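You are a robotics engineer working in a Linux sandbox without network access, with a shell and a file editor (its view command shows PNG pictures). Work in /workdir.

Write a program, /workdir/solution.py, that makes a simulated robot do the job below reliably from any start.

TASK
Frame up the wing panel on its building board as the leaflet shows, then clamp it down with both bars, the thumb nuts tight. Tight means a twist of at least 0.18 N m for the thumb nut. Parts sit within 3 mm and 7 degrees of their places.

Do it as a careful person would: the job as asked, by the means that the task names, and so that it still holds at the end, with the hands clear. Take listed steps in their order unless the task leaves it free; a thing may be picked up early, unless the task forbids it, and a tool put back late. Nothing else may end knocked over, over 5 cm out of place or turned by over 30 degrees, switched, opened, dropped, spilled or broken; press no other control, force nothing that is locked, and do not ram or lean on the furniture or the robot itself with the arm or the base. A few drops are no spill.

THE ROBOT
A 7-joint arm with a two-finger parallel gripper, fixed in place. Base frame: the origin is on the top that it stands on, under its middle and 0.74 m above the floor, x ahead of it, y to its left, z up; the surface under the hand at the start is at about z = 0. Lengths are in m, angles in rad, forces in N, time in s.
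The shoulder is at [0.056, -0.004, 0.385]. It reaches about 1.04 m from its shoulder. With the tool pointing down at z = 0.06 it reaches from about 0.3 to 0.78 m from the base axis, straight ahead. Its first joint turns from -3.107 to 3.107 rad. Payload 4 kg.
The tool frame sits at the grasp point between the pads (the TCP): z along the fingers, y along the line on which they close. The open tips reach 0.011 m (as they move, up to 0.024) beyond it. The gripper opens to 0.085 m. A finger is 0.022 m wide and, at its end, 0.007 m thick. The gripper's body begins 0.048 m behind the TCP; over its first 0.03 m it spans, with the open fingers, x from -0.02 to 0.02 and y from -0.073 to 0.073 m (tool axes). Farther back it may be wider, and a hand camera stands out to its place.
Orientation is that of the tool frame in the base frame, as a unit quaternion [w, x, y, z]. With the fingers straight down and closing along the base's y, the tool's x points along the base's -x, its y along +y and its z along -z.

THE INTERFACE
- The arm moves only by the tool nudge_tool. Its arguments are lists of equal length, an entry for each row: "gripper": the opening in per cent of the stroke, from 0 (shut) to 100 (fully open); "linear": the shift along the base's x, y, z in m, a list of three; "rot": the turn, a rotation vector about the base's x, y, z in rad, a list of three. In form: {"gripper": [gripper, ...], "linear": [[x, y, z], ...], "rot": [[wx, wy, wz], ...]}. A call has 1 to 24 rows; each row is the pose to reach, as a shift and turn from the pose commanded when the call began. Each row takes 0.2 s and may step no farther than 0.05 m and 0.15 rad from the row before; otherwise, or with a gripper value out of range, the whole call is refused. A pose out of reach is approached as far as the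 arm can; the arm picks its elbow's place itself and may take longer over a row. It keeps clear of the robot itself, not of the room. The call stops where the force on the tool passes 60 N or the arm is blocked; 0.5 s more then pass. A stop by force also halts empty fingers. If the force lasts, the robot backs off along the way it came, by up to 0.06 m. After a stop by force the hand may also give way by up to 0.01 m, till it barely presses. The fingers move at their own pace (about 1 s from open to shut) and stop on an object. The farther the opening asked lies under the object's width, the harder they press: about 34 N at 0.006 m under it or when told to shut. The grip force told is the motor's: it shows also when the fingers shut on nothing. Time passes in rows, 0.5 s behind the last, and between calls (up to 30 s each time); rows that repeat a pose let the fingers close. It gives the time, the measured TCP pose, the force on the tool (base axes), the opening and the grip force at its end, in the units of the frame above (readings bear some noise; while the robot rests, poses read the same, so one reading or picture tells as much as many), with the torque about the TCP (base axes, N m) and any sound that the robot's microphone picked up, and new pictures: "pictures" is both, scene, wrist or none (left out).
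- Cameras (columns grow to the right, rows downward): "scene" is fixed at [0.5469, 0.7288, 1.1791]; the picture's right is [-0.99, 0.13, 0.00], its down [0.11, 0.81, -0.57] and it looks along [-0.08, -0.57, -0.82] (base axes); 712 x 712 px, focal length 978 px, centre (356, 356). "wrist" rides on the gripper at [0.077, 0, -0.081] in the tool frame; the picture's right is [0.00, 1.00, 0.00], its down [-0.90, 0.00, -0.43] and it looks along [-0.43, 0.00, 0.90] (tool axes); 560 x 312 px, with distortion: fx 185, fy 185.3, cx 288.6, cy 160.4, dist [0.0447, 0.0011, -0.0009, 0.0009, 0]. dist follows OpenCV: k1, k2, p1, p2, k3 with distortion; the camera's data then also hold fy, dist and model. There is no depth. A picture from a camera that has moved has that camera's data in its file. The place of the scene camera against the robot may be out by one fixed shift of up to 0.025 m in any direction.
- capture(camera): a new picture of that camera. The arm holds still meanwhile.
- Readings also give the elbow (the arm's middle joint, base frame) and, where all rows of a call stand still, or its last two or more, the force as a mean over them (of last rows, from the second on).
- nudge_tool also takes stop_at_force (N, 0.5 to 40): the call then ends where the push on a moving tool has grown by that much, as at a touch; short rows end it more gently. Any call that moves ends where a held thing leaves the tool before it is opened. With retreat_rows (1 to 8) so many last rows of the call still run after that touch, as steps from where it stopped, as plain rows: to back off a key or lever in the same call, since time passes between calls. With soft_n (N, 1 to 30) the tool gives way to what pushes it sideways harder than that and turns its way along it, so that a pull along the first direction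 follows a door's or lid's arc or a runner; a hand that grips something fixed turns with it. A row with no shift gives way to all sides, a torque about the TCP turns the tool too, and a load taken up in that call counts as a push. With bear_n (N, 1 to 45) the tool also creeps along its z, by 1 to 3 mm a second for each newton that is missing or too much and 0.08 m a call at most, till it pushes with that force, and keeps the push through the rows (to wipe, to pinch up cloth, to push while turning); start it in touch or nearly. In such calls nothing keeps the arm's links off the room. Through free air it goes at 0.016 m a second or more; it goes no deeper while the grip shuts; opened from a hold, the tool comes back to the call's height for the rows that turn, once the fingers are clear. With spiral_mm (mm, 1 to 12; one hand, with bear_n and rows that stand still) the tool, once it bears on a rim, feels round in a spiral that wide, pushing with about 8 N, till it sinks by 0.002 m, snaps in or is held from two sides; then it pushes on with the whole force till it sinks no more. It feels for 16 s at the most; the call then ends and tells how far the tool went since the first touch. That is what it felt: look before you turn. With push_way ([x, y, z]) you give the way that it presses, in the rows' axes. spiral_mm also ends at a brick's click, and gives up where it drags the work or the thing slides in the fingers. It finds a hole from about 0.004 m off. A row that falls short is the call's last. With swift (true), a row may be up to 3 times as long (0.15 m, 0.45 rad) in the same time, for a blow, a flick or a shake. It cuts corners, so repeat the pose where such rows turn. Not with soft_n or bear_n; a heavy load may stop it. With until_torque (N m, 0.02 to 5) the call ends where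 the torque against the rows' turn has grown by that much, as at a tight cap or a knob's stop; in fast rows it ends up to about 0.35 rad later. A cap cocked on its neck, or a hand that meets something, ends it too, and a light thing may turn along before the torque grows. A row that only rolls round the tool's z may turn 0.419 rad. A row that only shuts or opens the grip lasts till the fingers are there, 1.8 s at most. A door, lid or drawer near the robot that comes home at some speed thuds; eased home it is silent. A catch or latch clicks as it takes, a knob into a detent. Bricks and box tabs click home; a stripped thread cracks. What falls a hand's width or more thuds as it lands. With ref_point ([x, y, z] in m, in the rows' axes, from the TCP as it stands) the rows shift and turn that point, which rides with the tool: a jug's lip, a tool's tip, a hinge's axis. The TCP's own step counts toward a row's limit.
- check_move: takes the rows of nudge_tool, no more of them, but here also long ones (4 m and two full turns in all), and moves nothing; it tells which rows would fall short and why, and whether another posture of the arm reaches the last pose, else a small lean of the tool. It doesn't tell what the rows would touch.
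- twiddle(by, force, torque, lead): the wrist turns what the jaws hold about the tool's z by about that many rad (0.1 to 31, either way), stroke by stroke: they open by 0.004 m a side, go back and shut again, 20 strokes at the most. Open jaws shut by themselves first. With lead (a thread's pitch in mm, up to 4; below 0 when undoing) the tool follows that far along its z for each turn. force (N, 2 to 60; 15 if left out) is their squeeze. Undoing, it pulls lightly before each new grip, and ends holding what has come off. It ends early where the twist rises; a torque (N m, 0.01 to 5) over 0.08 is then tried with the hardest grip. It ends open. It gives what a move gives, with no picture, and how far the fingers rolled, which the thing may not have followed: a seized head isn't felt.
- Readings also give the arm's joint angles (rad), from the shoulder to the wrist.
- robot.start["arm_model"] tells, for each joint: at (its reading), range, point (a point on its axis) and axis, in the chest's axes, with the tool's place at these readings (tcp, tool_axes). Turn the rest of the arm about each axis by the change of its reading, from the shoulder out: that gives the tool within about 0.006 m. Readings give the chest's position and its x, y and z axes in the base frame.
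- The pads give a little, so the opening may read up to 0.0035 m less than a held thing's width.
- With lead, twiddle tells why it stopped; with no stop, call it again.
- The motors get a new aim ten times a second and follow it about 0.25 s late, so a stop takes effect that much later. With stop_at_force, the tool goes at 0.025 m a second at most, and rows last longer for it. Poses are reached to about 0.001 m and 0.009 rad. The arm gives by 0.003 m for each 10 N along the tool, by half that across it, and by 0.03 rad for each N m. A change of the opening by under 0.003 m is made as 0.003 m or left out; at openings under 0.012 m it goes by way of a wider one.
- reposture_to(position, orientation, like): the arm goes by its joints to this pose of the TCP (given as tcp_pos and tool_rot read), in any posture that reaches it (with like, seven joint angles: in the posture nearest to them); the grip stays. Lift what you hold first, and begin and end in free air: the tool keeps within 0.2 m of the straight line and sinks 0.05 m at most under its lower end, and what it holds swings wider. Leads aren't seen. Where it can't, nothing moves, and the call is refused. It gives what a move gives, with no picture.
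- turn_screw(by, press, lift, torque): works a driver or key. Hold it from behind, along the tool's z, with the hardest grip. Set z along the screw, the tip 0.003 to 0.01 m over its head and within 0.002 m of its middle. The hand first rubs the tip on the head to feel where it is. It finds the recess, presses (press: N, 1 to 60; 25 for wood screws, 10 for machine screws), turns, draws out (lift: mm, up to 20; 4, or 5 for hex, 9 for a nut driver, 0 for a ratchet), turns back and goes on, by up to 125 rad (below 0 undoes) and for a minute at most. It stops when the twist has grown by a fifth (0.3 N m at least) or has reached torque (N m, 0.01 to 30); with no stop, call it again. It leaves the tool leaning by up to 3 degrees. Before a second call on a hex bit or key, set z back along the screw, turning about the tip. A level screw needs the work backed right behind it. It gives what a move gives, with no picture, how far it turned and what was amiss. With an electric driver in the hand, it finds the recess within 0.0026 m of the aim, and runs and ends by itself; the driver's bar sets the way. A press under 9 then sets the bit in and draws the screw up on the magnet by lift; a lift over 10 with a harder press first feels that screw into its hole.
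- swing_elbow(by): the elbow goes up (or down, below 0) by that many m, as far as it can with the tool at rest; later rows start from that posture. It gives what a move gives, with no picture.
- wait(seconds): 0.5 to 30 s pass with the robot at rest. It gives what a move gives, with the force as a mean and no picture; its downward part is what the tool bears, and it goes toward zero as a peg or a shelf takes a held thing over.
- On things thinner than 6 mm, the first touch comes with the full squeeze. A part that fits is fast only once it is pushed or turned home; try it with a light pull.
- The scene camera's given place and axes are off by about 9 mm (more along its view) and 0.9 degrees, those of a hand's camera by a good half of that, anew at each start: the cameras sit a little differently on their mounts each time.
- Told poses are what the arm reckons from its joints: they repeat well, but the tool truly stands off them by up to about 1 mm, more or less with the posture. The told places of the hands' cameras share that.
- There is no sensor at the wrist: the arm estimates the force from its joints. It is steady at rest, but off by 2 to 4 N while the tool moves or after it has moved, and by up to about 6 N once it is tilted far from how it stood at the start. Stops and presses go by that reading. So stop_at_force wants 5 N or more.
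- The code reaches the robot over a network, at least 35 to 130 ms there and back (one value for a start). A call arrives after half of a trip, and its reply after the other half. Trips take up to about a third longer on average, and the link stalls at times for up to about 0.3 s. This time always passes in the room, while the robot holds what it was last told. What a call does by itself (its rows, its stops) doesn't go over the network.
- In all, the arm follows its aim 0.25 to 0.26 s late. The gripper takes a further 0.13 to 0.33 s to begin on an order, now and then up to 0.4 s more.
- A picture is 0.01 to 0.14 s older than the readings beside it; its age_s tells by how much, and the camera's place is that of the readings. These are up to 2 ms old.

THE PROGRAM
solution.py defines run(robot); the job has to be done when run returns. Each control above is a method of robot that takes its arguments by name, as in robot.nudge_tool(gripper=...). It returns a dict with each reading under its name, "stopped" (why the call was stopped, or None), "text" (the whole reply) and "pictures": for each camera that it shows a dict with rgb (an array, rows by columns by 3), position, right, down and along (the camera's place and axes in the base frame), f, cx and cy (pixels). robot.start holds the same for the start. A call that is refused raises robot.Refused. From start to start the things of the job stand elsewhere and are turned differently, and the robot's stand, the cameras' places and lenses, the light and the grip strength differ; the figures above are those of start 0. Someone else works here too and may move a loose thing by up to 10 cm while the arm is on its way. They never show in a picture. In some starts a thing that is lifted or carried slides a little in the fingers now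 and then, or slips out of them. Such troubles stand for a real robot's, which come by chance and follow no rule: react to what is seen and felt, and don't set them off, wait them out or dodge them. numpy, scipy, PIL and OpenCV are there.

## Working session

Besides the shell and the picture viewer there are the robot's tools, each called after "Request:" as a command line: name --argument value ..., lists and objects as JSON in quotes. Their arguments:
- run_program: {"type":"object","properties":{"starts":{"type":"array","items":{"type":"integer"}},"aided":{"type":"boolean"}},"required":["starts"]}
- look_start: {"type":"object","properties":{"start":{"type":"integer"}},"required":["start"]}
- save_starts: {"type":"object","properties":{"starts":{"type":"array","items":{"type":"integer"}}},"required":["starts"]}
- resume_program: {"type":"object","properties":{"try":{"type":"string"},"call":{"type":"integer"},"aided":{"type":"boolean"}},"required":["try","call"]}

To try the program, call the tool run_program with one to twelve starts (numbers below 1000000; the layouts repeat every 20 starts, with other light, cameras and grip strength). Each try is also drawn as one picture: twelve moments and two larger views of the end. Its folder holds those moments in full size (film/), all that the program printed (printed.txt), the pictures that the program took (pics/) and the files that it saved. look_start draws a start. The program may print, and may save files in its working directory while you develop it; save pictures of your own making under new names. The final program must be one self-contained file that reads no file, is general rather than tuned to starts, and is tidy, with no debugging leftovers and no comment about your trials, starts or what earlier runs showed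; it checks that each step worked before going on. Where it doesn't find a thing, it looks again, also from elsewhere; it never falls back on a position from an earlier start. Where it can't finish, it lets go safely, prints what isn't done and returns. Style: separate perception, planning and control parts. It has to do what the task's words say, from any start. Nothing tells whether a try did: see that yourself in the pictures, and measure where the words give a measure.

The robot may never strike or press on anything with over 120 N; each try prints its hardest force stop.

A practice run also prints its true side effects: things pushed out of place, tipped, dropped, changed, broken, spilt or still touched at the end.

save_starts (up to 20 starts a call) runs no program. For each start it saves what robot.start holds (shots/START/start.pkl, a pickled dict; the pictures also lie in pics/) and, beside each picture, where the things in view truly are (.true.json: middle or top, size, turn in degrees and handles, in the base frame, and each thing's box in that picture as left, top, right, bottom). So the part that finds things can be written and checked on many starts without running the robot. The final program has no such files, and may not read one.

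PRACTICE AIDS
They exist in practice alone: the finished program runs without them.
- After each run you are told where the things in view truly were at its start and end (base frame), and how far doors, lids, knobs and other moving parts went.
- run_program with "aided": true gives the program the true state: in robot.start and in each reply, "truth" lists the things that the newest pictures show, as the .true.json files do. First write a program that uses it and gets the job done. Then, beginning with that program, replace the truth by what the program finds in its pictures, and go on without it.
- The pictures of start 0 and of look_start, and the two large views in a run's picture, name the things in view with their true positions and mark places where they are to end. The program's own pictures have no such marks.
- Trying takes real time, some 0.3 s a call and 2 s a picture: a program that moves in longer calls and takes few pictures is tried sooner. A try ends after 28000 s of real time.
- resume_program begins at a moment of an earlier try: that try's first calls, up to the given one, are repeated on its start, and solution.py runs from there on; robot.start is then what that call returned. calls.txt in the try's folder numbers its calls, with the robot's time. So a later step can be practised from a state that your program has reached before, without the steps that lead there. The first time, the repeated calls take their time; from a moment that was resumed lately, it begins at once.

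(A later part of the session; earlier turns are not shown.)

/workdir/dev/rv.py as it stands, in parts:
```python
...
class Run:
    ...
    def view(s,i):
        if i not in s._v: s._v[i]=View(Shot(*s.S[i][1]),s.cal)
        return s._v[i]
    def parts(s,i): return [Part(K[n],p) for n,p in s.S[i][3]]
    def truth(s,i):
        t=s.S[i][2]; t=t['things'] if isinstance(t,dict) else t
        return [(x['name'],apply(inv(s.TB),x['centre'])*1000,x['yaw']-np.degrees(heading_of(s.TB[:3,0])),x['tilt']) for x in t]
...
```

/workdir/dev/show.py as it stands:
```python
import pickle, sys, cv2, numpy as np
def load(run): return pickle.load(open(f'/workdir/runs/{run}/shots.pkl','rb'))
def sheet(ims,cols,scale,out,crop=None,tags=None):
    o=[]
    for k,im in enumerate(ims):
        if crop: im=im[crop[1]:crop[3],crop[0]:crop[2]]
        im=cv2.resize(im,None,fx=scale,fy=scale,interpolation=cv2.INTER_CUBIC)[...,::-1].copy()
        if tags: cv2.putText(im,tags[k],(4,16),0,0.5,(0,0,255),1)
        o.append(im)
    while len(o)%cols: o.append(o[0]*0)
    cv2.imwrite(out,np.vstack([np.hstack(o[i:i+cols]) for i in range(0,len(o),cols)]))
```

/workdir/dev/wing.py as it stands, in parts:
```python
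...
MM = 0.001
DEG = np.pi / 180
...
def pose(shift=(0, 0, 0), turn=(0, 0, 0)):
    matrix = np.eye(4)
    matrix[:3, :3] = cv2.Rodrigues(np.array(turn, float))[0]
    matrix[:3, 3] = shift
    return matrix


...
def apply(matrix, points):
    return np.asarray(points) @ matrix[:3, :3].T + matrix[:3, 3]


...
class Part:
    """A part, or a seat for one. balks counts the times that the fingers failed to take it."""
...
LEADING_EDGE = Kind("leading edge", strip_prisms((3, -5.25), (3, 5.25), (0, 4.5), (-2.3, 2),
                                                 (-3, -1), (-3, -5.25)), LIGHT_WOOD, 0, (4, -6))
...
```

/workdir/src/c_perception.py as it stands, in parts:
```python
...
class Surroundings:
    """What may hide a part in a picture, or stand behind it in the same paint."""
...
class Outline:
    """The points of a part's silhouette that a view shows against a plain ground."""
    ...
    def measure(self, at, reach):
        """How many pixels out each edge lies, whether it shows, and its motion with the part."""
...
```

Request:
run_program --starts '[0,1,2,3,10,11]' --aided true

```text
start 0: the program ran to its end; ended at 293 s after 169 calls; force stops 0; side effects: none; picture: runs/023_start0/film.png
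truly, at the start (base frame, m): leading edge strip middle [0.496, -0.086, 0.017], turned -135.0 degrees; main spar middle [0.501, -0.114, 0.02], turned -135.0 degrees; rear spar middle [0.517, -0.129, 0.018], turned -135.0 degrees; top stringer middle [0.544, -0.134, 0.016], turned -135.0 degrees; trailing edge strip middle [0.565, -0.155, 0.016], turned -135.0 degrees; root rib middle [0.627, 0.214, 0.018], turned -135.0 degrees; root rib middle [0.589, 0.176, 0.018], turned -135.0 degrees; wing rib middle [0.646, 0.233, 0.018], turned -135.0 degrees; wing rib middle [0.608, 0.195, 0.018], turned -135.0 degrees; wing rib middle [0.57, 0.157, 0.018], turned -135.0 degrees; wing rib middle [0.225, -0.188, 0.018], turned -135.0 degrees; wing rib middle [0.206, -0.207, 0.018], turned -135.0 degrees; wing rib middle [0.187, -0.226, 0.018], turned -135.0 degrees; wing rib middle [0.168, -0.246, 0.018], turned -135.0 degrees; wing rib middle [0.149, -0.265, 0.018], turned -135.0 degrees; wing tip block middle [0.311, -0.3, 0.017], turned -135.0 degrees
truly, at the end (base frame, m): leading edge strip middle [0.496, -0.086, 0.017], turned -135.0 degrees; main spar middle [0.415, 0.236, 0.008], turned -135.0 degrees; rear spar middle [0.517, -0.129, 0.018], turned -135.0 degrees; top stringer middle [0.544, -0.134, 0.016], turned -135.0 degrees; trailing edge strip middle [0.565, -0.155, 0.016], turned -135.0 degrees; root rib middle [0.627, 0.214, 0.018], turned -135.0 degrees; root rib middle [0.589, 0.176, 0.018], turned -135.0 degrees; wing rib middle [0.552, 0.233, 0.002], turned 1.0 degrees; wing rib middle [0.608, 0.195, 0.018], turned -135.0 degrees; wing rib middle [0.573, 0.155, 0.018], turned -135.0 degrees; wing rib middle [0.225, -0.188, 0.018], turned -135.0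 degrees; wing rib middle [0.206, -0.207, 0.018], turned -135.0 degrees; wing rib middle [0.187, -0.226, 0.018], turned -135.0 degrees; wing rib middle [0.168, -0.246, 0.018], turned -135.0 degrees; wing rib middle [0.109, -0.408, 0.002], turned -29.0 degrees; wing tip block middle [0.311, -0.3, 0.017], turned -135.0 degrees
GAVE UP 0 Dropped('it is not where it was')
GAVE UP 1 Dropped('it slipped out of the fingers')

start 1: the program ran to its end; ended at 231 s after 124 calls; force stops 0; side effects: none; picture: runs/023_start1/film.png
truly, at the start (base frame, m): leading edge strip middle [0.496, -0.086, 0.017], turned -135.0 degrees; main spar middle [0.501, -0.114, 0.02], turned -135.0 degrees; rear spar middle [0.517, -0.129, 0.018], turned -135.0 degrees; top stringer middle [0.544, -0.134, 0.016], turned -135.0 degrees; trailing edge strip middle [0.565, -0.155, 0.016], turned -135.0 degrees; root rib middle [0.627, 0.214, 0.018], turned -135.0 degrees; root rib middle [0.589, 0.176, 0.018], turned -135.0 degrees; wing rib middle [0.646, 0.233, 0.018], turned -135.0 degrees; wing rib middle [0.608, 0.195, 0.018], turned -135.0 degrees; wing rib middle [0.57, 0.157, 0.018], turned -135.0 degrees; wing rib middle [0.225, -0.188, 0.018], turned -135.0 degrees; wing rib middle [0.206, -0.207, 0.018], turned -135.0 degrees; wing rib middle [0.187, -0.226, 0.018], turned -135.0 degrees; wing rib middle [0.168, -0.246, 0.018], turned -135.0 degrees; wing rib middle [0.149, -0.265, 0.018], turned -135.0 degrees; wing tip block middle [0.311, -0.3, 0.017], turned -135.0 degrees
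truly, at the end (base frame, m): leading edge strip middle [0.496, -0.086, 0.017], turned -135.0 degrees; main spar middle [0.501, -0.114, 0.02], turned -135.0 degrees; rear spar middle [0.517, -0.129, 0.018], turned -135.0 degrees; top stringer middle [0.544, -0.134, 0.016], turned -135.0 degrees; trailing edge strip middle [0.565, -0.155, 0.016], turned -135.0 degrees; root rib middle [0.627, 0.214, 0.018], turned -135.0 degrees; root rib middle [0.589, 0.176, 0.018], turned -135.0 degrees; wing rib middle [0.194, -0.434, 0.002], turned -65.0 degrees; wing rib middle [0.608, 0.195, 0.018], turned -135.0 degrees; wing rib middle [0.57, 0.157, 0.018], turned -135.0 degrees; wing rib middle [0.225, -0.188, 0.018], turned -135.0 degrees; wing rib middle [0.206, -0.207, 0.018], turned -135.0 degrees; wing rib middle [0.187, -0.226, 0.018], turned -135.0 degrees; wing rib middle [0.454, 0.257, 0.002], turned 17.0 degrees; wing rib middle [0.149, -0.265, 0.018], turned -135.0 degrees; clamp bar middle [0.701, 0.126, 0.016], turned -45.0 degrees
GAVE UP 0 Dropped('the fingers did not shut on it')
GAVE UP 1 Dropped('the fingers did not shut on it')
GAVE UP 2 Trouble('there is no room to lay the leading edge down')

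start 2: the program ran to its end; ended at 220 s after 118 calls; force stops 0; side effects: none; picture: runs/023_start2/film.png
truly, at the start (base frame, m): leading edge strip middle [0.567, -0.016, 0.017], turned -135.0 degrees; main spar middle [0.572, -0.043, 0.02], turned -135.0 degrees; rear spar middle [0.583, -0.064, 0.018], turned -135.0 degrees; top stringer middle [0.614, -0.063, 0.016], turned -135.0 degrees; trailing edge strip middle [0.636, -0.084, 0.016], turned -135.0 degrees; root rib middle [0.698, 0.285, 0.018], turned -135.0 degrees; root rib middle [0.66, 0.247, 0.018], turned -135.0 degrees; wing rib middle [0.717, 0.304, 0.018], turned -135.0 degrees; wing rib middle [0.679, 0.266, 0.018], turned -135.0 degrees; wing rib middle [0.641, 0.228, 0.018], turned -135.0 degrees; wing rib middle [0.296, -0.118, 0.018], turned -135.0 degrees; wing rib middle [0.277, -0.137, 0.018], turned -135.0 degrees; wing rib middle [0.258, -0.156, 0.018], turned -135.0 degrees; wing rib middle [0.238, -0.175, 0.018], turned -135.0 degrees; wing rib middle [0.219, -0.194, 0.018], turned -135.0 degrees; wing tip block middle [0.388, -0.224, 0.017], turned -139.0 degrees
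truly, at the end (base frame, m): leading edge strip middle [0.567, -0.016, 0.017], turned -135.0 degrees; main spar middle [0.572, -0.043, 0.02], turned -135.0 degrees; rear spar middle [0.583, -0.064, 0.018], turned -135.0 degrees; top stringer middle [0.614, -0.063, 0.016], turned -135.0 degrees; trailing edge strip middle [0.636, -0.084, 0.016], turned -135.0 degrees; root rib middle [0.698, 0.285, 0.018], turned -135.0 degrees; root rib middle [0.66, 0.247, 0.018], turned -135.0 degrees; wing rib middle [0.426, 0.304, 0.002], turned -62.0 degrees; wing rib middle [0.679, 0.266, 0.018], turned -135.0 degrees; wing rib middle [0.303, -0.39, 0.002], turned 16.0 degrees; wing rib middle [0.296, -0.118, 0.018], turned -135.0 degrees; wing rib middle [0.277, -0.137, 0.018], turned -135.0 degrees; wing rib middle [0.258, -0.156, 0.018], turned -135.0 degrees; wing rib middle [0.238, -0.175, 0.018], turned -135.0 degrees; wing rib middle [0.219, -0.194, 0.018], turned -135.0 degrees; wing tip block middle [0.388, -0.224, 0.017], turned -139.0 degrees
GAVE UP 0 Dropped('the fingers did not shut on it')
GAVE UP 1 Dropped('it slipped out of the fingers')
GAVE UP 2 Trouble('there is no room to lay the top stringer down')

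start 3: the program ran to its end; ended at 220 s after 123 calls; force stops 0; side effects: none; picture: runs/023_start3/film.png
truly, at the start (base frame, m): leading edge strip middle [0.412, 0.19, 0.017], turned -90.0 degrees; main spar middle [0.435, 0.174, 0.02], turned -90.0 degrees; rear spar middle [0.457, 0.174, 0.018], turned -90.0 degrees; top stringer middle [0.479, 0.19, 0.016], turned -90.0 degrees; trailing edge strip middle [0.509, 0.19, 0.016], turned -90.0 degrees; root rib middle [0.292, 0.495, 0.018], turned -90.0 degrees; root rib middle [0.292, 0.441, 0.018], turned -90.0 degrees; wing rib middle [0.292, 0.522, 0.018], turned -90.0 degrees; wing rib middle [0.292, 0.468, 0.018], turned -90.0 degrees; wing rib middle [0.292, 0.414, 0.018], turned -90.0 degrees; wing rib middle [0.292, -0.074, 0.018], turned -90.0 degrees; wing rib middle [0.292, -0.101, 0.018], turned -90.0 degrees; wing rib middle [0.292, -0.128, 0.018], turned -90.0 degrees; wing rib middle [0.292, -0.155, 0.018], turned -90.0 degrees; wing rib middle [0.292, -0.182, 0.018], turned -90.0 degrees; wing tip block middle [0.431, -0.102, 0.017], turned -90.0 degrees
truly, at the end (base frame, m): leading edge strip middle [0.412, 0.19, 0.017], turned -90.0 degrees; main spar middle [0.435, 0.174, 0.02], turned -90.0 degrees; rear spar middle [0.457, 0.174, 0.018], turned -90.0 degrees; top stringer middle [0.479, 0.19, 0.016], turned -90.0 degrees; trailing edge strip middle [0.509, 0.19, 0.016], turned -90.0 degrees; root rib middle [0.292, 0.495, 0.018], turned -90.0 degrees; root rib middle [0.292, 0.441, 0.018], turned -90.0 degrees; wing rib middle [0.195, 0.584, 0.002], turned 56.0 degrees; wing rib middle [0.292, 0.468, 0.018], turned -90.0 degrees; wing rib middle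 [0.292, 0.414, 0.018], turned -90.0 degrees; wing rib middle [0.292, -0.155, 0.018], turned -90.0 degrees; wing rib middle [0.139, 0.436, 0.002], turned 63.0 degrees; clamp bar middle [0.412, 0.487, 0.016], turned -4.0 degrees; clamp bar middle [0.457, 0.485, 0.016], turned 0.0 degrees; thumb nut middle [0.57, -0.096, 0.007], turned -161.0 degrees; thumb nut middle [0.408, -0.278, 0.007], turned 120.0 degrees
GAVE UP 0 Dropped('it slipped out of the fingers')
GAVE UP 1 Dropped('the fingers did not shut on it')
GAVE UP 2 Trouble('there is no room to lay the rear spar down')

start 10: the program ran to its end; ended at 442 s after 246 calls; force stops 0; side effects: none; picture: runs/023_start10/film.png
truly, at the start (base frame, m): leading edge strip middle [0.567, -0.015, 0.017], turned -135.0 degrees; main spar middle [0.572, -0.043, 0.02], turned -135.0 degrees; rear spar middle [0.588, -0.059, 0.018], turned -135.0 degrees; top stringer middle [0.614, -0.063, 0.016], turned -135.0 degrees; trailing edge strip middle [0.636, -0.084, 0.016], turned -135.0 degrees; root rib middle [0.698, 0.285, 0.018], turned -135.0 degrees; root rib middle [0.66, 0.247, 0.018], turned -135.0 degrees; wing rib middle [0.717, 0.304, 0.018], turned -135.0 degrees; wing rib middle [0.679, 0.266, 0.018], turned -135.0 degrees; wing rib middle [0.641, 0.228, 0.018], turned -135.0 degrees; wing rib middle [0.296, -0.117, 0.018], turned -135.0 degrees; wing rib middle [0.277, -0.137, 0.018], turned -135.0 degrees; wing rib middle [0.258, -0.156, 0.018], turned -135.0 degrees; wing rib middle [0.239, -0.175, 0.018], turned -135.0 degrees; wing rib middle [0.219, -0.194, 0.018], turned -135.0 degrees; wing tip block middle [0.382, -0.229, 0.017], turned -135.0 degrees
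truly, at the end (base frame, m): leading edge strip middle [0.412, 0.279, 0.003], turned -135.0 degrees; main spar middle [0.572, -0.043, 0.02], turned -135.0 degrees; rear spar middle [0.588, -0.059, 0.018], turned -135.0 degrees; top stringer middle [0.614, -0.063, 0.016], turned -135.0 degrees; trailing edge strip middle [0.636, -0.084, 0.016], turned -135.0 degrees; root rib middle [0.698, 0.285, 0.018], turned -135.0 degrees; root rib middle [0.66, 0.247, 0.018], turned -135.0 degrees; wing rib middle [0.483, 0.275, 0.002], turned -147.0 degrees; wing rib middle [0.679, 0.266, 0.018], turned -135.0 degrees; wing rib middle [0.297, 0.424, 0.002], turned -144.0 degrees; wing rib middle [0.296, -0.117, 0.018], turned -135.0 degrees; wing tip block middle [0.382, -0.229, 0.017], turned -135.0 degrees; clamp bar middle [0.772, 0.197, 0.016], turned -45.0 degrees; clamp bar middle [0.807, 0.161, 0.016], turned -45.0 degrees; thumb nut middle [0.307, -0.37, 0.007], turned 82.0 degrees; new drive gear middle [0.793, 0.409, 0.022], turned -135.0 degrees
GAVE UP 0 Dropped('it slipped out of the fingers')
GAVE UP 1 Dropped('it slipped out of the fingers')

start 11: the program ran to its end; ended at 188 s after 100 calls; force stops 0; side effects: none; picture: runs/023_start11/film.png
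truly, at the start (base frame, m): leading edge strip middle [0.34, -0.362, 0.017], turned 180.0 degrees; main spar middle [0.324, -0.385, 0.02], turned 180.0 degrees; rear spar middle [0.324, -0.407, 0.018], turned 180.0 degrees; top stringer middle [0.34, -0.429, 0.016], turned 180.0 degrees; trailing edge strip middle [0.34, -0.459, 0.016], turned 180.0 degrees; root rib middle [0.645, -0.243, 0.018], turned 180.0 degrees; root rib middle [0.591, -0.242, 0.018], turned 180.0 degrees; wing rib middle [0.672, -0.243, 0.018], turned 180.0 degrees; wing rib middle [0.618, -0.243, 0.018], turned 180.0 degrees; wing rib middle [0.564, -0.242, 0.018], turned 180.0 degrees; wing rib middle [0.076, -0.242, 0.018], turned 180.0 degrees; wing rib middle [0.049, -0.242, 0.018], turned 180.0 degrees; wing rib middle [0.022, -0.242, 0.018], turned 180.0 degrees; wing rib middle [-0.005, -0.242, 0.018], turned 180.0 degrees; wing rib middle [-0.032, -0.242, 0.018], turned 180.0 degrees; wing tip block middle [0.06, -0.381, 0.017], turned -180.0 degrees
truly, at the end (base frame, m): leading edge strip middle [0.34, -0.362, 0.017], turned 180.0 degrees; main spar middle [0.324, -0.385, 0.02], turned 180.0 degrees; rear spar middle [0.324, -0.407, 0.018], turned 180.0 degrees; top stringer middle [0.34, -0.429, 0.016], turned 180.0 degrees; trailing edge strip middle [0.34, -0.459, 0.016], turned 180.0 degrees; root rib middle [0.645, -0.243, 0.018], turned 180.0 degrees; root rib middle [0.591, -0.242, 0.018], turned 180.0 degrees; wing rib middle [0.512, -0.053, 0.002], turned -18.0 degrees; wing rib middle [0.618, -0.243, 0.018], turned 180.0 degrees; wing rib middle [0.564, -0.243, 0.018], turned 180.0 degrees; wing rib middle [0.076, -0.242, 0.018], turned 180.0 degrees; wing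 rib middle [0.049, -0.242, 0.018], turned 180.0 degrees; wing rib middle [0.022, -0.242, 0.018], turned 180.0 degrees; wing rib middle [-0.005, -0.242, 0.018], turned 180.0 degrees; wing rib middle [-0.032, -0.242, 0.018], turned 180.0 degrees; wing tip block middle [0.06, -0.381, 0.017], turned -180.0 degrees
GAVE UP 0 Dropped('the fingers did not shut on it')
GAVE UP 1 Dropped('it slipped out of the fingers')
GAVE UP 2 Trouble('there is no room to lay the main spar down')
```

```bash
cd /workdir/dev; for n in 0 1 2 3 10 11; do echo == $n; grep -v "settled\|^  File\|^    \+[a-z~^]\|^Trace" ../runs/023_start$n/log.txt | cut -c1-150; done | head -150
```

```text
== 0
found 20 leaflet [274.0 196.0] board [-0.7 0.1 0.7 0.0 0.0 0.0]
0 wing rib call 66 t 112.4
   CLEARING [440.0 180.0 0.0]
   grasp [351.9 30.2 17.7] [-0.0 4.0 21.1 90.1 -0.0 -0.0 14.0]
   fit pick #29 0.99 73 [-0.0 -0.4 -0.1 0.0 -0.0 -0.1] true-est [-0.4 1.2 0.4] yaw 0.0 tilt 0.0
   touch [-0.0 0.1 0.3] [-0.3 -0.4 -0.2]  call 71
   shut 2.7
   fit locate #32 0.96 197 [441.3 174.1 1.8 67.7 70.4 -67.9] stance 3 true-est [-0.0 0.5 0.2] yaw 80.9 tilt 90.0
   CLEARING [440.0 180.0 0.0]
   grasp [441.3 174.1 1.8] [-21.5 -3.6 -0.0 2.1 -0.0 0.2 30.0]
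   fit pick #33 0.00 0 [0.0 0.0 0.0 -0.0 -0.0 -0.0] true-est [28.2 -50.5 0.2] yaw -81.1 tilt 90.0
   DROPPED it is not where it was call 83
 GAVEUP Dropped('it is not where it was')
1 wing rib call 87 t 159.9
   CLEARING [-225.0 -135.0 0.0]
   grasp [-352.5 30.3 17.1] [-0.0 4.0 21.1 89.8 0.0 0.0 14.0]
   fit pick #34 1.00 74 [0.5 -0.7 -0.1 0.0 -0.0 0.1] true-est [-0.0 0.7 1.0] yaw 0.1 tilt 0.0
   touch [0.3 0.3 -0.1] [0.6 -1.6 0.2]  call 92
   shut 2.7
   fit locate #37 0.95 200 [-226.0 -122.1 1.6 -66.2 71.2 66.2] stance 3 true-est [-1.0 0.3 0.4] yaw 75.2 tilt 90.0
   CLEARING [-225.0 -135.0 0.0]
   grasp [-226.0 -122.1 1.6] [-21.7 -3.6 -0.0 175.8 0.0 0.0 30.0]
   fit pick #38 0.93 69 [0.1 -0.2 -0.1 0.1 -0.0 0.1] true-est [-1.2 0.5 0.5] yaw 77.6 tilt 90.0
   touch [-0.2 0.3 -0.3] [0.5 -1.9 0.0]  call 109
   shut 19.2
   ! nudge_tool stopped in row 12: the held thing left the tool; the commanded pose is now the measured one 
   DROPPED it slipped out of the fingers call 111
   shut 0.0
 GAVEUP Dropped('it slipped out of the fingers')
2 main spar call 115 t 205.8
   CLEARING [-190.0 -135.0 0.0]
   grasp [-4.1 173.0 19.9] [0.0 -0.0 18.1 -180.0 0.0 0.0 10.0]
   fit pick #39 0.98 54 [-0.0 -0.2 -0.0 -0.1 0.0 -0.2] true-est [-0.1 0.2 0.1] yaw 0.2 tilt 0.0
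   touch [-0.0 0.3 -0.2] [-1.2 0.9 -0.4]  call 120
   shut 2.7
   fit locate #44 0.94 279 [-190.5 -133.0 0.7 90.0 0.3 0.4] stance 3 true-est [-1.1 -0.1 1.3] yaw -0.4 tilt 90.0
   CLEARING [-190.0 -135.0 0.0]
   grasp [-190.5 -133.0 0.7] [-8.4 22.7 -0.0 -179.6 0.0 -0.1 27.0]
   fit pick #45 0.96 65 [-0.0 -0.0 0.1 -0.0 0.1 0.0] true-est [-1.1 -0.0 1.3] yaw -0.5 tilt 90.0
   touch [-0.1 -0.4 -0.3] [0.4 -0.8 -0.8]  call 138
   shut 16.0
   ramp joints [16.6 72.5 -18.0 93.9 11.6 -93.1 -75.0] t 259.2
   pic before #46 w 16.0
   pic open #48 w 21.5
   shut 2.7
   pic shut #50 w 2.7
   touch [-0.3 0.1 0.8] [-0.1 -2.0 1.4]  call 156
   shut 2.7
   fit locate #56 0.93 241 [-190.0 -134.8 7.6 -0.0 0.0 -0.1] stance 0 true-est [-0.9 -0.4 0.4] yaw 0.1 tilt 0.0
   END True
== 1
found 20 leaflet [282.0 218.0] board [-0.5 0.4 0.7 0.0 0.0 0.0]
0 wing rib call 65 t 117.1
   CLEARING [440.0 180.0 0.0]
   grasp [-352.4 30.1 17.1] [-0.0 4.0 21.1 89.9 0.0 -0.0 14.0]
   fit pick #29 1.00 74 [0.5 -0.3 -0.0 0.0 -0.0 -0.0] true-est [-0.2 0.4 0.9] yaw 0.1 tilt 0.0
   touch [-0.3 -0.2 -0.2] [-0.5 0.4 -1.6]  call 72
   shut 2.8
   fit locate #32 0.97 199 [440.5 182.4 2.2 64.9 -72.0 64.9] stance 1 true-est [-0.7 0.6 -0.2] yaw -18.4 tilt 90.0
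   CLEARING [440.0 180.0 0.0]
   grasp [440.5 182.4 2.2] [21.5 -3.6 -0.0 -6.0 0.0 0.0 30.0]
   fit pick #33 0.99 73 [-0.1 0.3 0.3 -0.1 0.0 0.0] true-est [-0.4 0.9 -0.1] yaw -7.0 tilt 90.0
   touch [-0.2 -0.3 0.7] [0.1 -0.5 0.3]  call 89
   shut 0.0
   DROPPED the fingers did not shut on it call 90
 GAVEUP Dropped('the fingers did not shut on it')
1 wing rib call 94 t 182.4
   CLEARING [-225.0 -135.0 0.0]
   grasp [324.7 30.1 17.5] [-0.0 4.0 21.1 89.9 -0.0 -0.0 14.0]
   fit pick #34 0.97 72 [0.1 -0.9 -0.0 0.0 -0.0 0.1] true-est [-0.2 1.8 0.5] yaw -0.0 tilt 0.0
   touch [0.2 0.4 0.3] [-0.7 -1.6 -0.3]  call 100
   shut 2.8
   fit locate #37 0.94 196 [-224.7 -123.4 2.2 -66.7 70.9 66.6] stance 3 true-est [-0.8 0.2 -0.2] yaw 73.6 tilt 90.0
   CLEARING [-225.0 -135.0 0.0]
   grasp [-224.7 -123.4 2.2] [-21.5 -3.6 -0.0 176.4 -0.0 -0.1 30.0]
   fit pick #38 0.99 73 [0.1 -0.3 0.2 0.2 -0.0 0.1] true-est [-1.1 0.1 -0.1] yaw 64.5 tilt 90.0
   touch [-0.3 -0.1 0.0] [0.1 0.2 -0.2]  call 118
   shut 0.0
   DROPPED the fingers did not shut on it call 119
 GAVEUP Dropped('the fingers did not shut on it')
2 leading edge call 123 t 230.0
 GAVEUP Trouble('there is no room to lay the leading edge down')
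== 2
found 20 leaflet [280.0 212.0] board [0.3 0.4 0.2 0.0 0.0 -0.1]
0 wing rib call 63 t 110.0
   CLEARING [-120.0 -170.0 0.0]
   grasp [-352.6 30.1 17.1] [-0.0 3.2 21.5 89.8 2.5 -0.0 14.0]
   fit pick #29 0.97 68 [0.4 -1.1 -0.0 0.0 -0.0 0.2] true-est [0.1 1.3 0.9] yaw -0.0 tilt 0.0
   touch [0.1 -0.4 -0.2] [0.1 -1.1 -0.3]  call 67
   shut 2.8
   fit locate #32 0.85 176 [-121.4 -178.3 1.8 67.2 -70.6 67.3] stance 1 true-est [0.5 -0.0 0.2] yaw 73.0 tilt 90.0
   CLEARING [-120.0 -170.0 0.0]
   grasp [-121.4 -178.3 1.8] [21.5 -3.6 0.0 177.2 -0.0 -0.0 30.0]
   fit pick #33 0.95 70 [-0.1 -0.3 -0.3 0.1 0.0 -0.1] true-est [0.2 -0.3 0.3] yaw 57.4 tilt 90.0
   touch [-0.5 -0.2 0.3] [-0.3 0.1 0.4]  call 82
   shut 0.0
   DROPPED the fingers did not shut on it call 83
 GAVEUP Dropped('the fingers did not shut on it')
1 wing rib call 87 t 167.4
   CLEARING [440.0 215.0 0.0]
   grasp [-244.4 30.2 17.5] [-0.0 4.0 21.1 89.9 -0.0 -0.0 14.0]
   fit pick #34 0.97 68 [0.6 -1.4 -0.0 0.0 -0.0 0.1] true-est [-0.8 1.5 0.5] yaw 0.1 tilt 0.0
   touch [0.3 -0.1 -0.4] [-0.1 -2.0 -0.1]  call 94
   shut 2.8
   fit locate #37 0.97 201 [439.7 225.2 1.7 -66.8 70.9 67.1] stance 3 true-est [0.1 0.2 0.3] yaw 75.2 tilt 90.0
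   CLEARING [440.0 215.0 0.0]
   grasp [439.7 225.2 1.7] [-21.6 -3.6 -0.0 -3.2 0.0 0.3 30.0]
   fit pick #38 0.92 68 [0.1 -0.3 -0.5 0.1 -0.0 -0.0] true-est [-0.2 0.7 0.4] yaw 76.7 tilt 90.0
   touch [0.0 0.5 0.2] [-0.3 -1.9 1.3]  call 111
   ! nudge_tool stopped in row 2: the held thing left the tool; the commanded pose is now the measured one 
   DROPPED it slipped out of the fingers call 112
   shut 0.0
   ! nudge_tool stopped in row 3: the held thing left the tool; the commanded pose is now the measured one 
   DROPPED it slipped out of the fingers call 114
 GAVEUP Dropped('it slipped out of the fingers')
2 top stringer call 116 t 218.3
 GAVEUP Trouble('there is no room to lay the top stringer down')
== 3
found 20 leaflet [278.0 218.0] board [0.1 -0.2 0.3 -0.0 -0.0 -0.0]
0 wing rib call 65 t 107.5
   CLEARING [-260.0 -135.0 0.0]
   grasp [-352.7 30.1 17.3] [-0.0 4.0 21.1 89.9 -0.0 -0.0 14.0]
   fit pick #29 0.97 72 [0.1 -0.4 -0.1 0.0 -0.0 0.0] true-est [0.3 0.4 0.7] yaw 0.1 tilt 0.0
   touch [-0.3 -0.2 -0.1] [-0.5 0.3 -0.1]  call 71
   shut 2.8
   fit locate #32 0.96 198 [-259.6 -148.1 2.2 64.6 -72.2 64.6] stance 1 true-est [0.4 0.2 -0.2] yaw 80.1 tilt 90.0
   CLEARING [-260.0 -135.0 0.0]
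   grasp [-259.6 -148.1 2.2] [21.5 -3.6 0.0 173.6 0.0 0.0 30.0]
   fit pick #33 0.97 72 [-0.1 -0.3 -0.3 0.1 0.0 -0.1] true-est [0.1 -0.0 -0.1] yaw 73.2 tilt 90.0
   touch [-0.2 -0.4 -0.4] [0.0 -1.5 0.2]  call 87
   shut 19.1
   ! nudge_tool stopped in row 4: the held thing left the tool; the commanded pose is now the measured one 
   DROPPED it slipped out of the fingers call 91
   shut 0.0
 GAVEUP Dropped('it slipped out of the fingers')
1 wing rib call 93 t 169.1
   CLEARING [-260.0 -135.0 0.0]
   grasp [352.0 30.3 17.6] [-0.0 4.0 21.1 90.1 -0.0 -0.0 14.0]
   fit pick #34 0.93 69 [0.0 -0.8 -0.1 0.0 -0.0 -0.2] true-est [-0.3 0.6 0.4] yaw 0.0 tilt 0.0
   touch [0.0 0.1 -0.3] [-0.3 -0.1 0.4]  call 98
   shut 2.8
   fit locate #37 0.98 202 [-260.4 -127.5 2.3 -70.1 68.8 70.2] stance 3 true-est [0.2 -0.4 -0.3] yaw 88.9 tilt 90.0
   CLEARING [-260.0 -135.0 0.0]
   grasp [-260.4 -127.5 2.3] [-21.5 -3.6 -0.0 -178.9 -0.0 0.1 30.0]
   fit pick #38 0.93 69 [0.1 0.1 0.1 0.1 -0.0 0.1] true-est [0.3 -0.5 -0.2] yaw -89.0 tilt 90.0
   touch [0.1 -0.0 0.2] [-1.2 -0.3 -0.3]  call 116
   shut 0.0
   DROPPED the fingers did not shut on it call 117
 GAVEUP Dropped('the fingers did not shut on it')
```

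```bash
cd /workdir/dev; for n in 10 11; do echo == $n; grep -v "settled\|^  File\|^    \+[a-z~^]\|^Trace" ../runs/023_start$n/log.txt | cut -c1-140; done | grep -v "CLEARING" | head -90; cat vw.py; python vw.py 1.2 023_0:33 023_0:38 023_0:46 023_0:48
```

```text
== 10
found 20 leaflet [278.0 224.0] board [-0.1 -0.0 0.5 -0.0 0.0 -0.0]
0 wing rib call 64 t 104.5
   grasp [-352.6 30.2 17.3] [-0.0 3.2 21.5 89.8 2.5 -0.0 14.0]
   fit pick #29 0.91 64 [0.2 -1.0 -0.0 0.0 -0.0 0.2] true-est [0.3 1.1 0.8] yaw 0.0 tilt 0.0
   touch [-0.1 -0.9 0.0] [1.6 -1.7 0.2]  call 68
   shut 2.9
   fit locate #32 0.95 192 [-121.1 -168.5 1.6 -66.8 70.8 66.9] stance 3 true-est [0.3 0.0 0.4] yaw -57.5 tilt 90.0
   grasp [-121.1 -168.5 1.6] [-21.7 -3.6 -0.0 176.7 0.0 0.0 30.0]
   fit pick #33 0.97 72 [0.1 -0.2 0.2 0.2 -0.0 0.0] true-est [0.0 -0.2 0.5] yaw -52.6 tilt 90.0
   touch [-0.3 0.1 -0.1] [2.4 0.1 1.2]  call 83
   shut 19.2
   ! nudge_tool stopped in row 12: the held thing left the tool; the commanded pose is now the measured one 
   DROPPED it slipped out of the fingers call 85
   shut 0.0
 GAVEUP Dropped('it slipped out of the fingers')
1 wing rib call 88 t 158.1
   grasp [-244.2 30.4 17.9] [-0.0 4.0 21.1 89.9 -0.0 -0.0 14.0]
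   fit pick #34 0.89 62 [0.2 -1.6 -0.0 0.0 -0.0 0.0] true-est [-0.6 1.5 0.2] yaw 0.1 tilt 0.0
   touch [-0.4 0.5 -0.2] [0.3 -1.2 1.2]  call 94
   shut 2.9
   fit locate #37 0.96 186 [-121.3 -170.2 2.0 69.7 -69.0 69.7] stance 1 true-est [-0.3 -0.4 -0.0] yaw -34.6 tilt 90.0
   grasp [-121.3 -170.2 2.0] [21.5 -3.6 0.0 -179.4 -0.0 0.0 30.0]
   fit pick #38 0.96 71 [-0.1 -0.4 -0.0 0.1 0.0 -0.0] true-est [-0.7 -0.4 0.0] yaw -42.6 tilt 90.0
   touch [-0.2 0.1 -0.1] [1.0 -1.0 1.5]  call 112
   shut 19.2
   ! nudge_tool stopped in row 8: the held thing left the tool; the commanded pose is now the measured one 
   DROPPED it slipped out of the fingers call 114
   shut 0.0
 GAVEUP Dropped('it slipped out of the fingers')
2 leading edge call 118 t 204.0
   grasp [-20.4 150.0 18.1] [-2.2 -0.0 20.5 180.0 -0.0 -20.0 13.0]
   fit pick #39 0.74 50 [-0.0 0.7 -0.0 -0.0 0.1 0.0] true-est [-0.0 -0.9 -1.0] yaw 0.0 tilt 0.0
   touch [0.4 -0.3 -0.7] [-1.1 -0.7 0.8]  call 124
   shut 6.1
   fit locate #44 1.00 185 [-119.1 -168.2 5.0 -63.6 0.0 0.1] stance 1 true-est [-0.4 -0.3 -2.0] yaw -0.1 tilt 90.0
   DRAG [-119.1 -177.1 31.1] [0.0 -23.0 -0.0]
   touch [0.1 0.6 -0.2] [1.1 0.2 2.5]  call 139
   fit locate #49 0.00 0 [-119.1 -191.2 5.0 -63.6 0.0 0.1] stance 1 true-est [-0.4 22.7 -2.0] yaw -0.1 tilt 107.0
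   fit locate #57 1.00 148 [-119.1 -168.5 4.0 -58.9 -0.1 0.2] stance 1 true-est [-0.4 0.1 -1.0] yaw -0.2 tilt 107.0
   SEARCH [-119.1 -168.5 4.0 -58.9 -0.1 0.2]
   DRAG [-119.0 -178.9 29.3] [0.0 -16.0 -0.0]
   touch [0.1 5.0 2.1] [1.3 0.8 3.7] stop call 169
   fit locate #62 0.00 0 [-119.0 -184.5 4.0 -58.9 -0.1 0.2] stance 1 true-est [-0.4 17.5 -1.0] yaw -0.2 tilt 90.0
   fit locate #70 1.00 163 [-119.1 -167.3 4.6 -63.9 -0.2 0.1] stance 1 true-est [-0.4 0.3 -1.6] yaw -0.2 tilt 90.0
   SEARCH [-119.1 -167.3 4.6 -63.9 -0.2 0.1]
   DRAG [-119.1 -176.2 30.8] [0.1 -24.0 -0.0]
   touch [0.2 3.0 0.7] [0.2 -1.0 4.2] stop call 210
   fit locate #75 0.00 0 [-119.0 -191.3 4.6 -63.9 -0.2 0.1] stance 1 true-est [0.3 23.6 -1.6] yaw -0.2 tilt 107.0
   fit locate #83 0.98 161 [-119.1 -168.4 4.0 -52.1 -0.1 0.1] stance 1 true-est [0.4 0.6 -1.0] yaw -0.1 tilt 107.0
   SEARCH [-119.1 -168.4 4.0 -52.1 -0.1 0.1]
   END False
== 11
found 20 leaflet [286.0 224.0] board [0.2 0.2 0.7 -0.0 0.0 -0.1]
0 wing rib call 66 t 117.7
   grasp [-352.4 30.1 17.2] [-0.0 4.0 21.1 89.9 -0.0 -0.0 14.0]
   fit pick #29 0.97 68 [0.4 -1.2 -0.0 0.0 -0.0 0.0] true-est [-0.2 2.3 0.8] yaw 0.1 tilt 0.0
   touch [-0.0 0.1 0.4] [0.8 0.7 1.8]  call 70
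   shut 2.8
   fit locate #32 0.95 195 [-191.4 -164.5 2.3 -70.5 68.5 70.6] stance 3 true-est [0.2 -0.4 -0.3] yaw -78.6 tilt 90.0
   grasp [-191.4 -164.5 2.3] [-21.5 -3.6 -0.0 -178.3 -0.0 0.0 30.0]
   fit pick #33 0.97 72 [0.1 -0.0 0.1 0.2 -0.0 0.1] true-est [0.1 -0.5 -0.2] yaw -72.8 tilt 90.0
   touch [-0.1 0.3 0.5] [0.2 0.5 1.9]  call 85
   shut 0.0
   DROPPED the fingers did not shut on it call 86
 GAVEUP Dropped('the fingers did not shut on it')
1 wing rib call 90 t 172.3
   grasp [-244.2 30.2 17.6] [-0.0 4.0 21.1 89.9 -0.0 -0.0 14.0]
   fit pick #34 0.94 66 [0.2 -1.1 -0.0 0.0 0.0 -0.0] true-est [-0.2 1.1 0.4] yaw 0.1 tilt 0.0
   touch [0.1 -0.4 0.3] [0.1 -0.1 0.0]  call 95
   shut 2.8
   ! nudge_tool stopped in row 6: the held thing left the tool; the commanded pose is now the measured one 
   DROPPED it slipped out of the fingers call 97
 GAVEUP Dropped('it slipped out of the fingers')
2 main spar call 99 t 187.0
 GAVEUP Trouble('there is no room to lay the main spar down')
# vw.py run:i,run:i ... : sheet of raw pictures
import sys
from rv import *
ims=[]; runs={}
for a in sys.argv[2:]:
    n,i=a.split(':'); n=n.replace('_','_start')
    if n not in runs: runs={n:Run(n)}
    im=runs[n].S[int(i)][1][1]['rgb']; s=float(sys.argv[1])*312/im.shape[0]
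    im=cv2.resize(im,None,fx=s,fy=s,interpolation=cv2.INTER_CUBIC); im=cv2.copyMakeBorder(im,0,0,0,int(560*float(sys.argv[1]))-im.shape[1],0) if im.shape[1]<int(560*float(sys.argv[1])) else im
    ims.append(cv2.putText(im.copy(),a,(5,15),0,0.5,(255,0,0),1))
sheet(ims,3 if float(sys.argv[1])<1.3 else 2,1,'/workdir/v/a.png')
```

View /workdir/v/a.png

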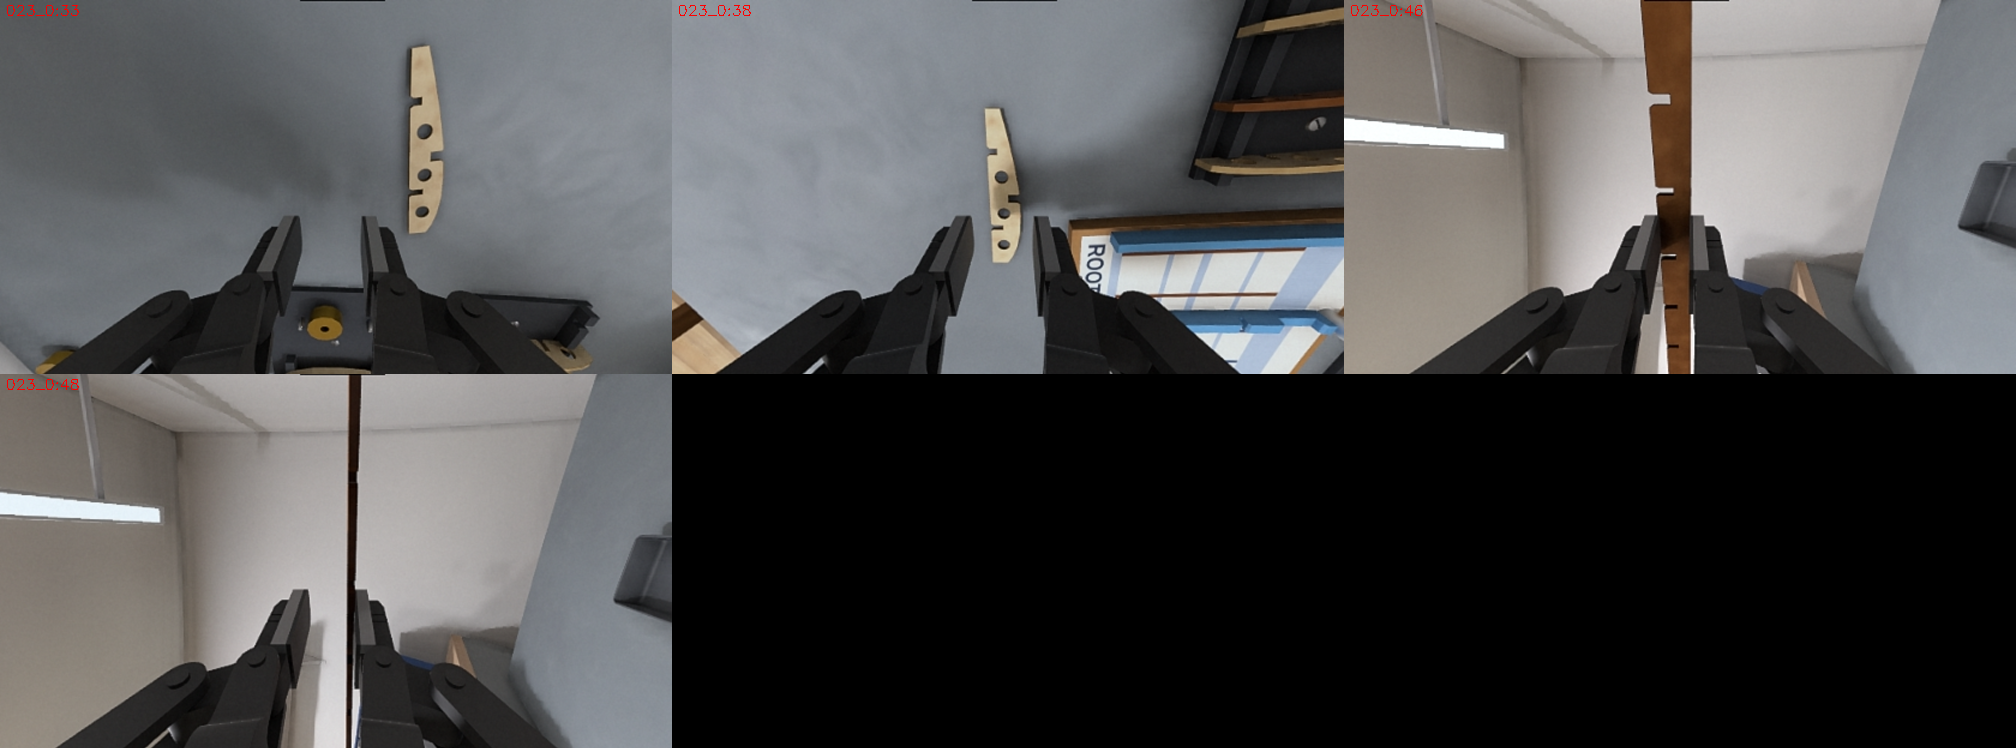

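```bash
cd /workdir/dev; cat > t44.py <<'E'
from rv import *
R=Run('023_start10')
kind=LEADING_EDGE
def score(part,views,others):
    s=Surroundings(others,'warm'); r=[]
    for v in views:
        o=Outline(v,part,s); pl,sh,_=o.measure(part.pose,2.5); r.append((pl,sh))
    return r
for idx in ((40,41,42,43,44),(45,46,47,48,49),(58,59,60,61,62)):
    views=[R.view(i) for i in idx]; P=[p for p in R.parts(idx[-1]) if p.kind is not kind]
    t=[x for x in R.truth(idx[-1]) if 'leading' in x[0]]; print(t)
    for roll in (0,77,90,107,-90,-63,-107,-77):
        g=pose(turn=roll*DEG*X); z=-apply(g,kind.corners)[:,2].min()
        g=pose((-0.119,-0.168,z))@g
        # fit y only, in the level frame
        best=None
        for dy in np.arange(-3,3.1,0.25):
            r=score(Part(kind,pose(dy*MM*Y)@g),views,P)
            pl=np.concatenate([a for a,b in r]); sh=np.concatenate([b for a,b in r])
            sc=(sh*np.exp(-pl**2/(2*0.6**2))).mean()
            if best is None or sc>best[0]: best=(sc,dy,(sh&(abs(pl)<0.9)).mean())
        print('  ',roll,'z %.1f'%(z*1000),'score %.2f dy %.2f sup %.2f'%best)
E
python t44.py; python vw.py 1.2 023_10:40 023_10:41 023_10:42 023_10:43 023_10:44 023_10:45
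```

```text
[('leading edge strip', array([-119.46, -168.43,    3.  ]), np.float64(0.0), 90)]
   0 z 5.2 score 0.51 dy 0.25 sup 0.61
   77 z 4.1 score 0.77 dy -0.75 sup 0.92
   90 z 3.0 score 0.83 dy -0.50 sup 0.98
   107 z 2.8 score 0.69 dy 0.25 sup 0.76
   -90 z 3.0 score 0.59 dy 1.50 sup 0.68
   -63 z 5.1 score 0.88 dy -0.25 sup 0.98
   -107 z 4.4 score 0.55 dy 0.50 sup 0.62
   -77 z 4.1 score 0.72 dy 0.25 sup 0.87
[('leading edge strip', array([-119.46, -168.43,    3.  ]), np.float64(0.0), 107)]
   0 z 5.2 score 0.46 dy -2.25 sup 0.59
   77 z 4.1 score 0.59 dy -1.00 sup 0.67
   90 z 3.0 score 0.67 dy -1.00 sup 0.84
   107 z 2.8 score 0.74 dy -0.50 sup 0.92
   -90 z 3.0 score 0.54 dy 0.00 sup 0.60
   -63 z 5.1 score 0.73 dy -0.75 sup 0.89
   -107 z 4.4 score 0.62 dy -0.25 sup 0.72
   -77 z 4.1 score 0.66 dy 0.00 sup 0.83
[('leading edge strip', array([-119.46, -167.02,    3.  ]), np.float64(0.0), 90)]
   0 z 5.2 score 0.56 dy 1.00 sup 0.67
   77 z 4.1 score 0.76 dy 0.25 sup 0.95
   90 z 3.0 score 0.81 dy 0.50 sup 0.98
   107 z 2.8 score 0.70 dy 1.25 sup 0.78
   -90 z 3.0 score 0.54 dy 3.00 sup 0.62
   -63 z 5.1 score 0.88 dy 1.00 sup 1.00
   -107 z 4.4 score 0.52 dy 1.50 sup 0.60
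   -77 z 4.1 score 0.63 dy 1.50 sup 0.80
```

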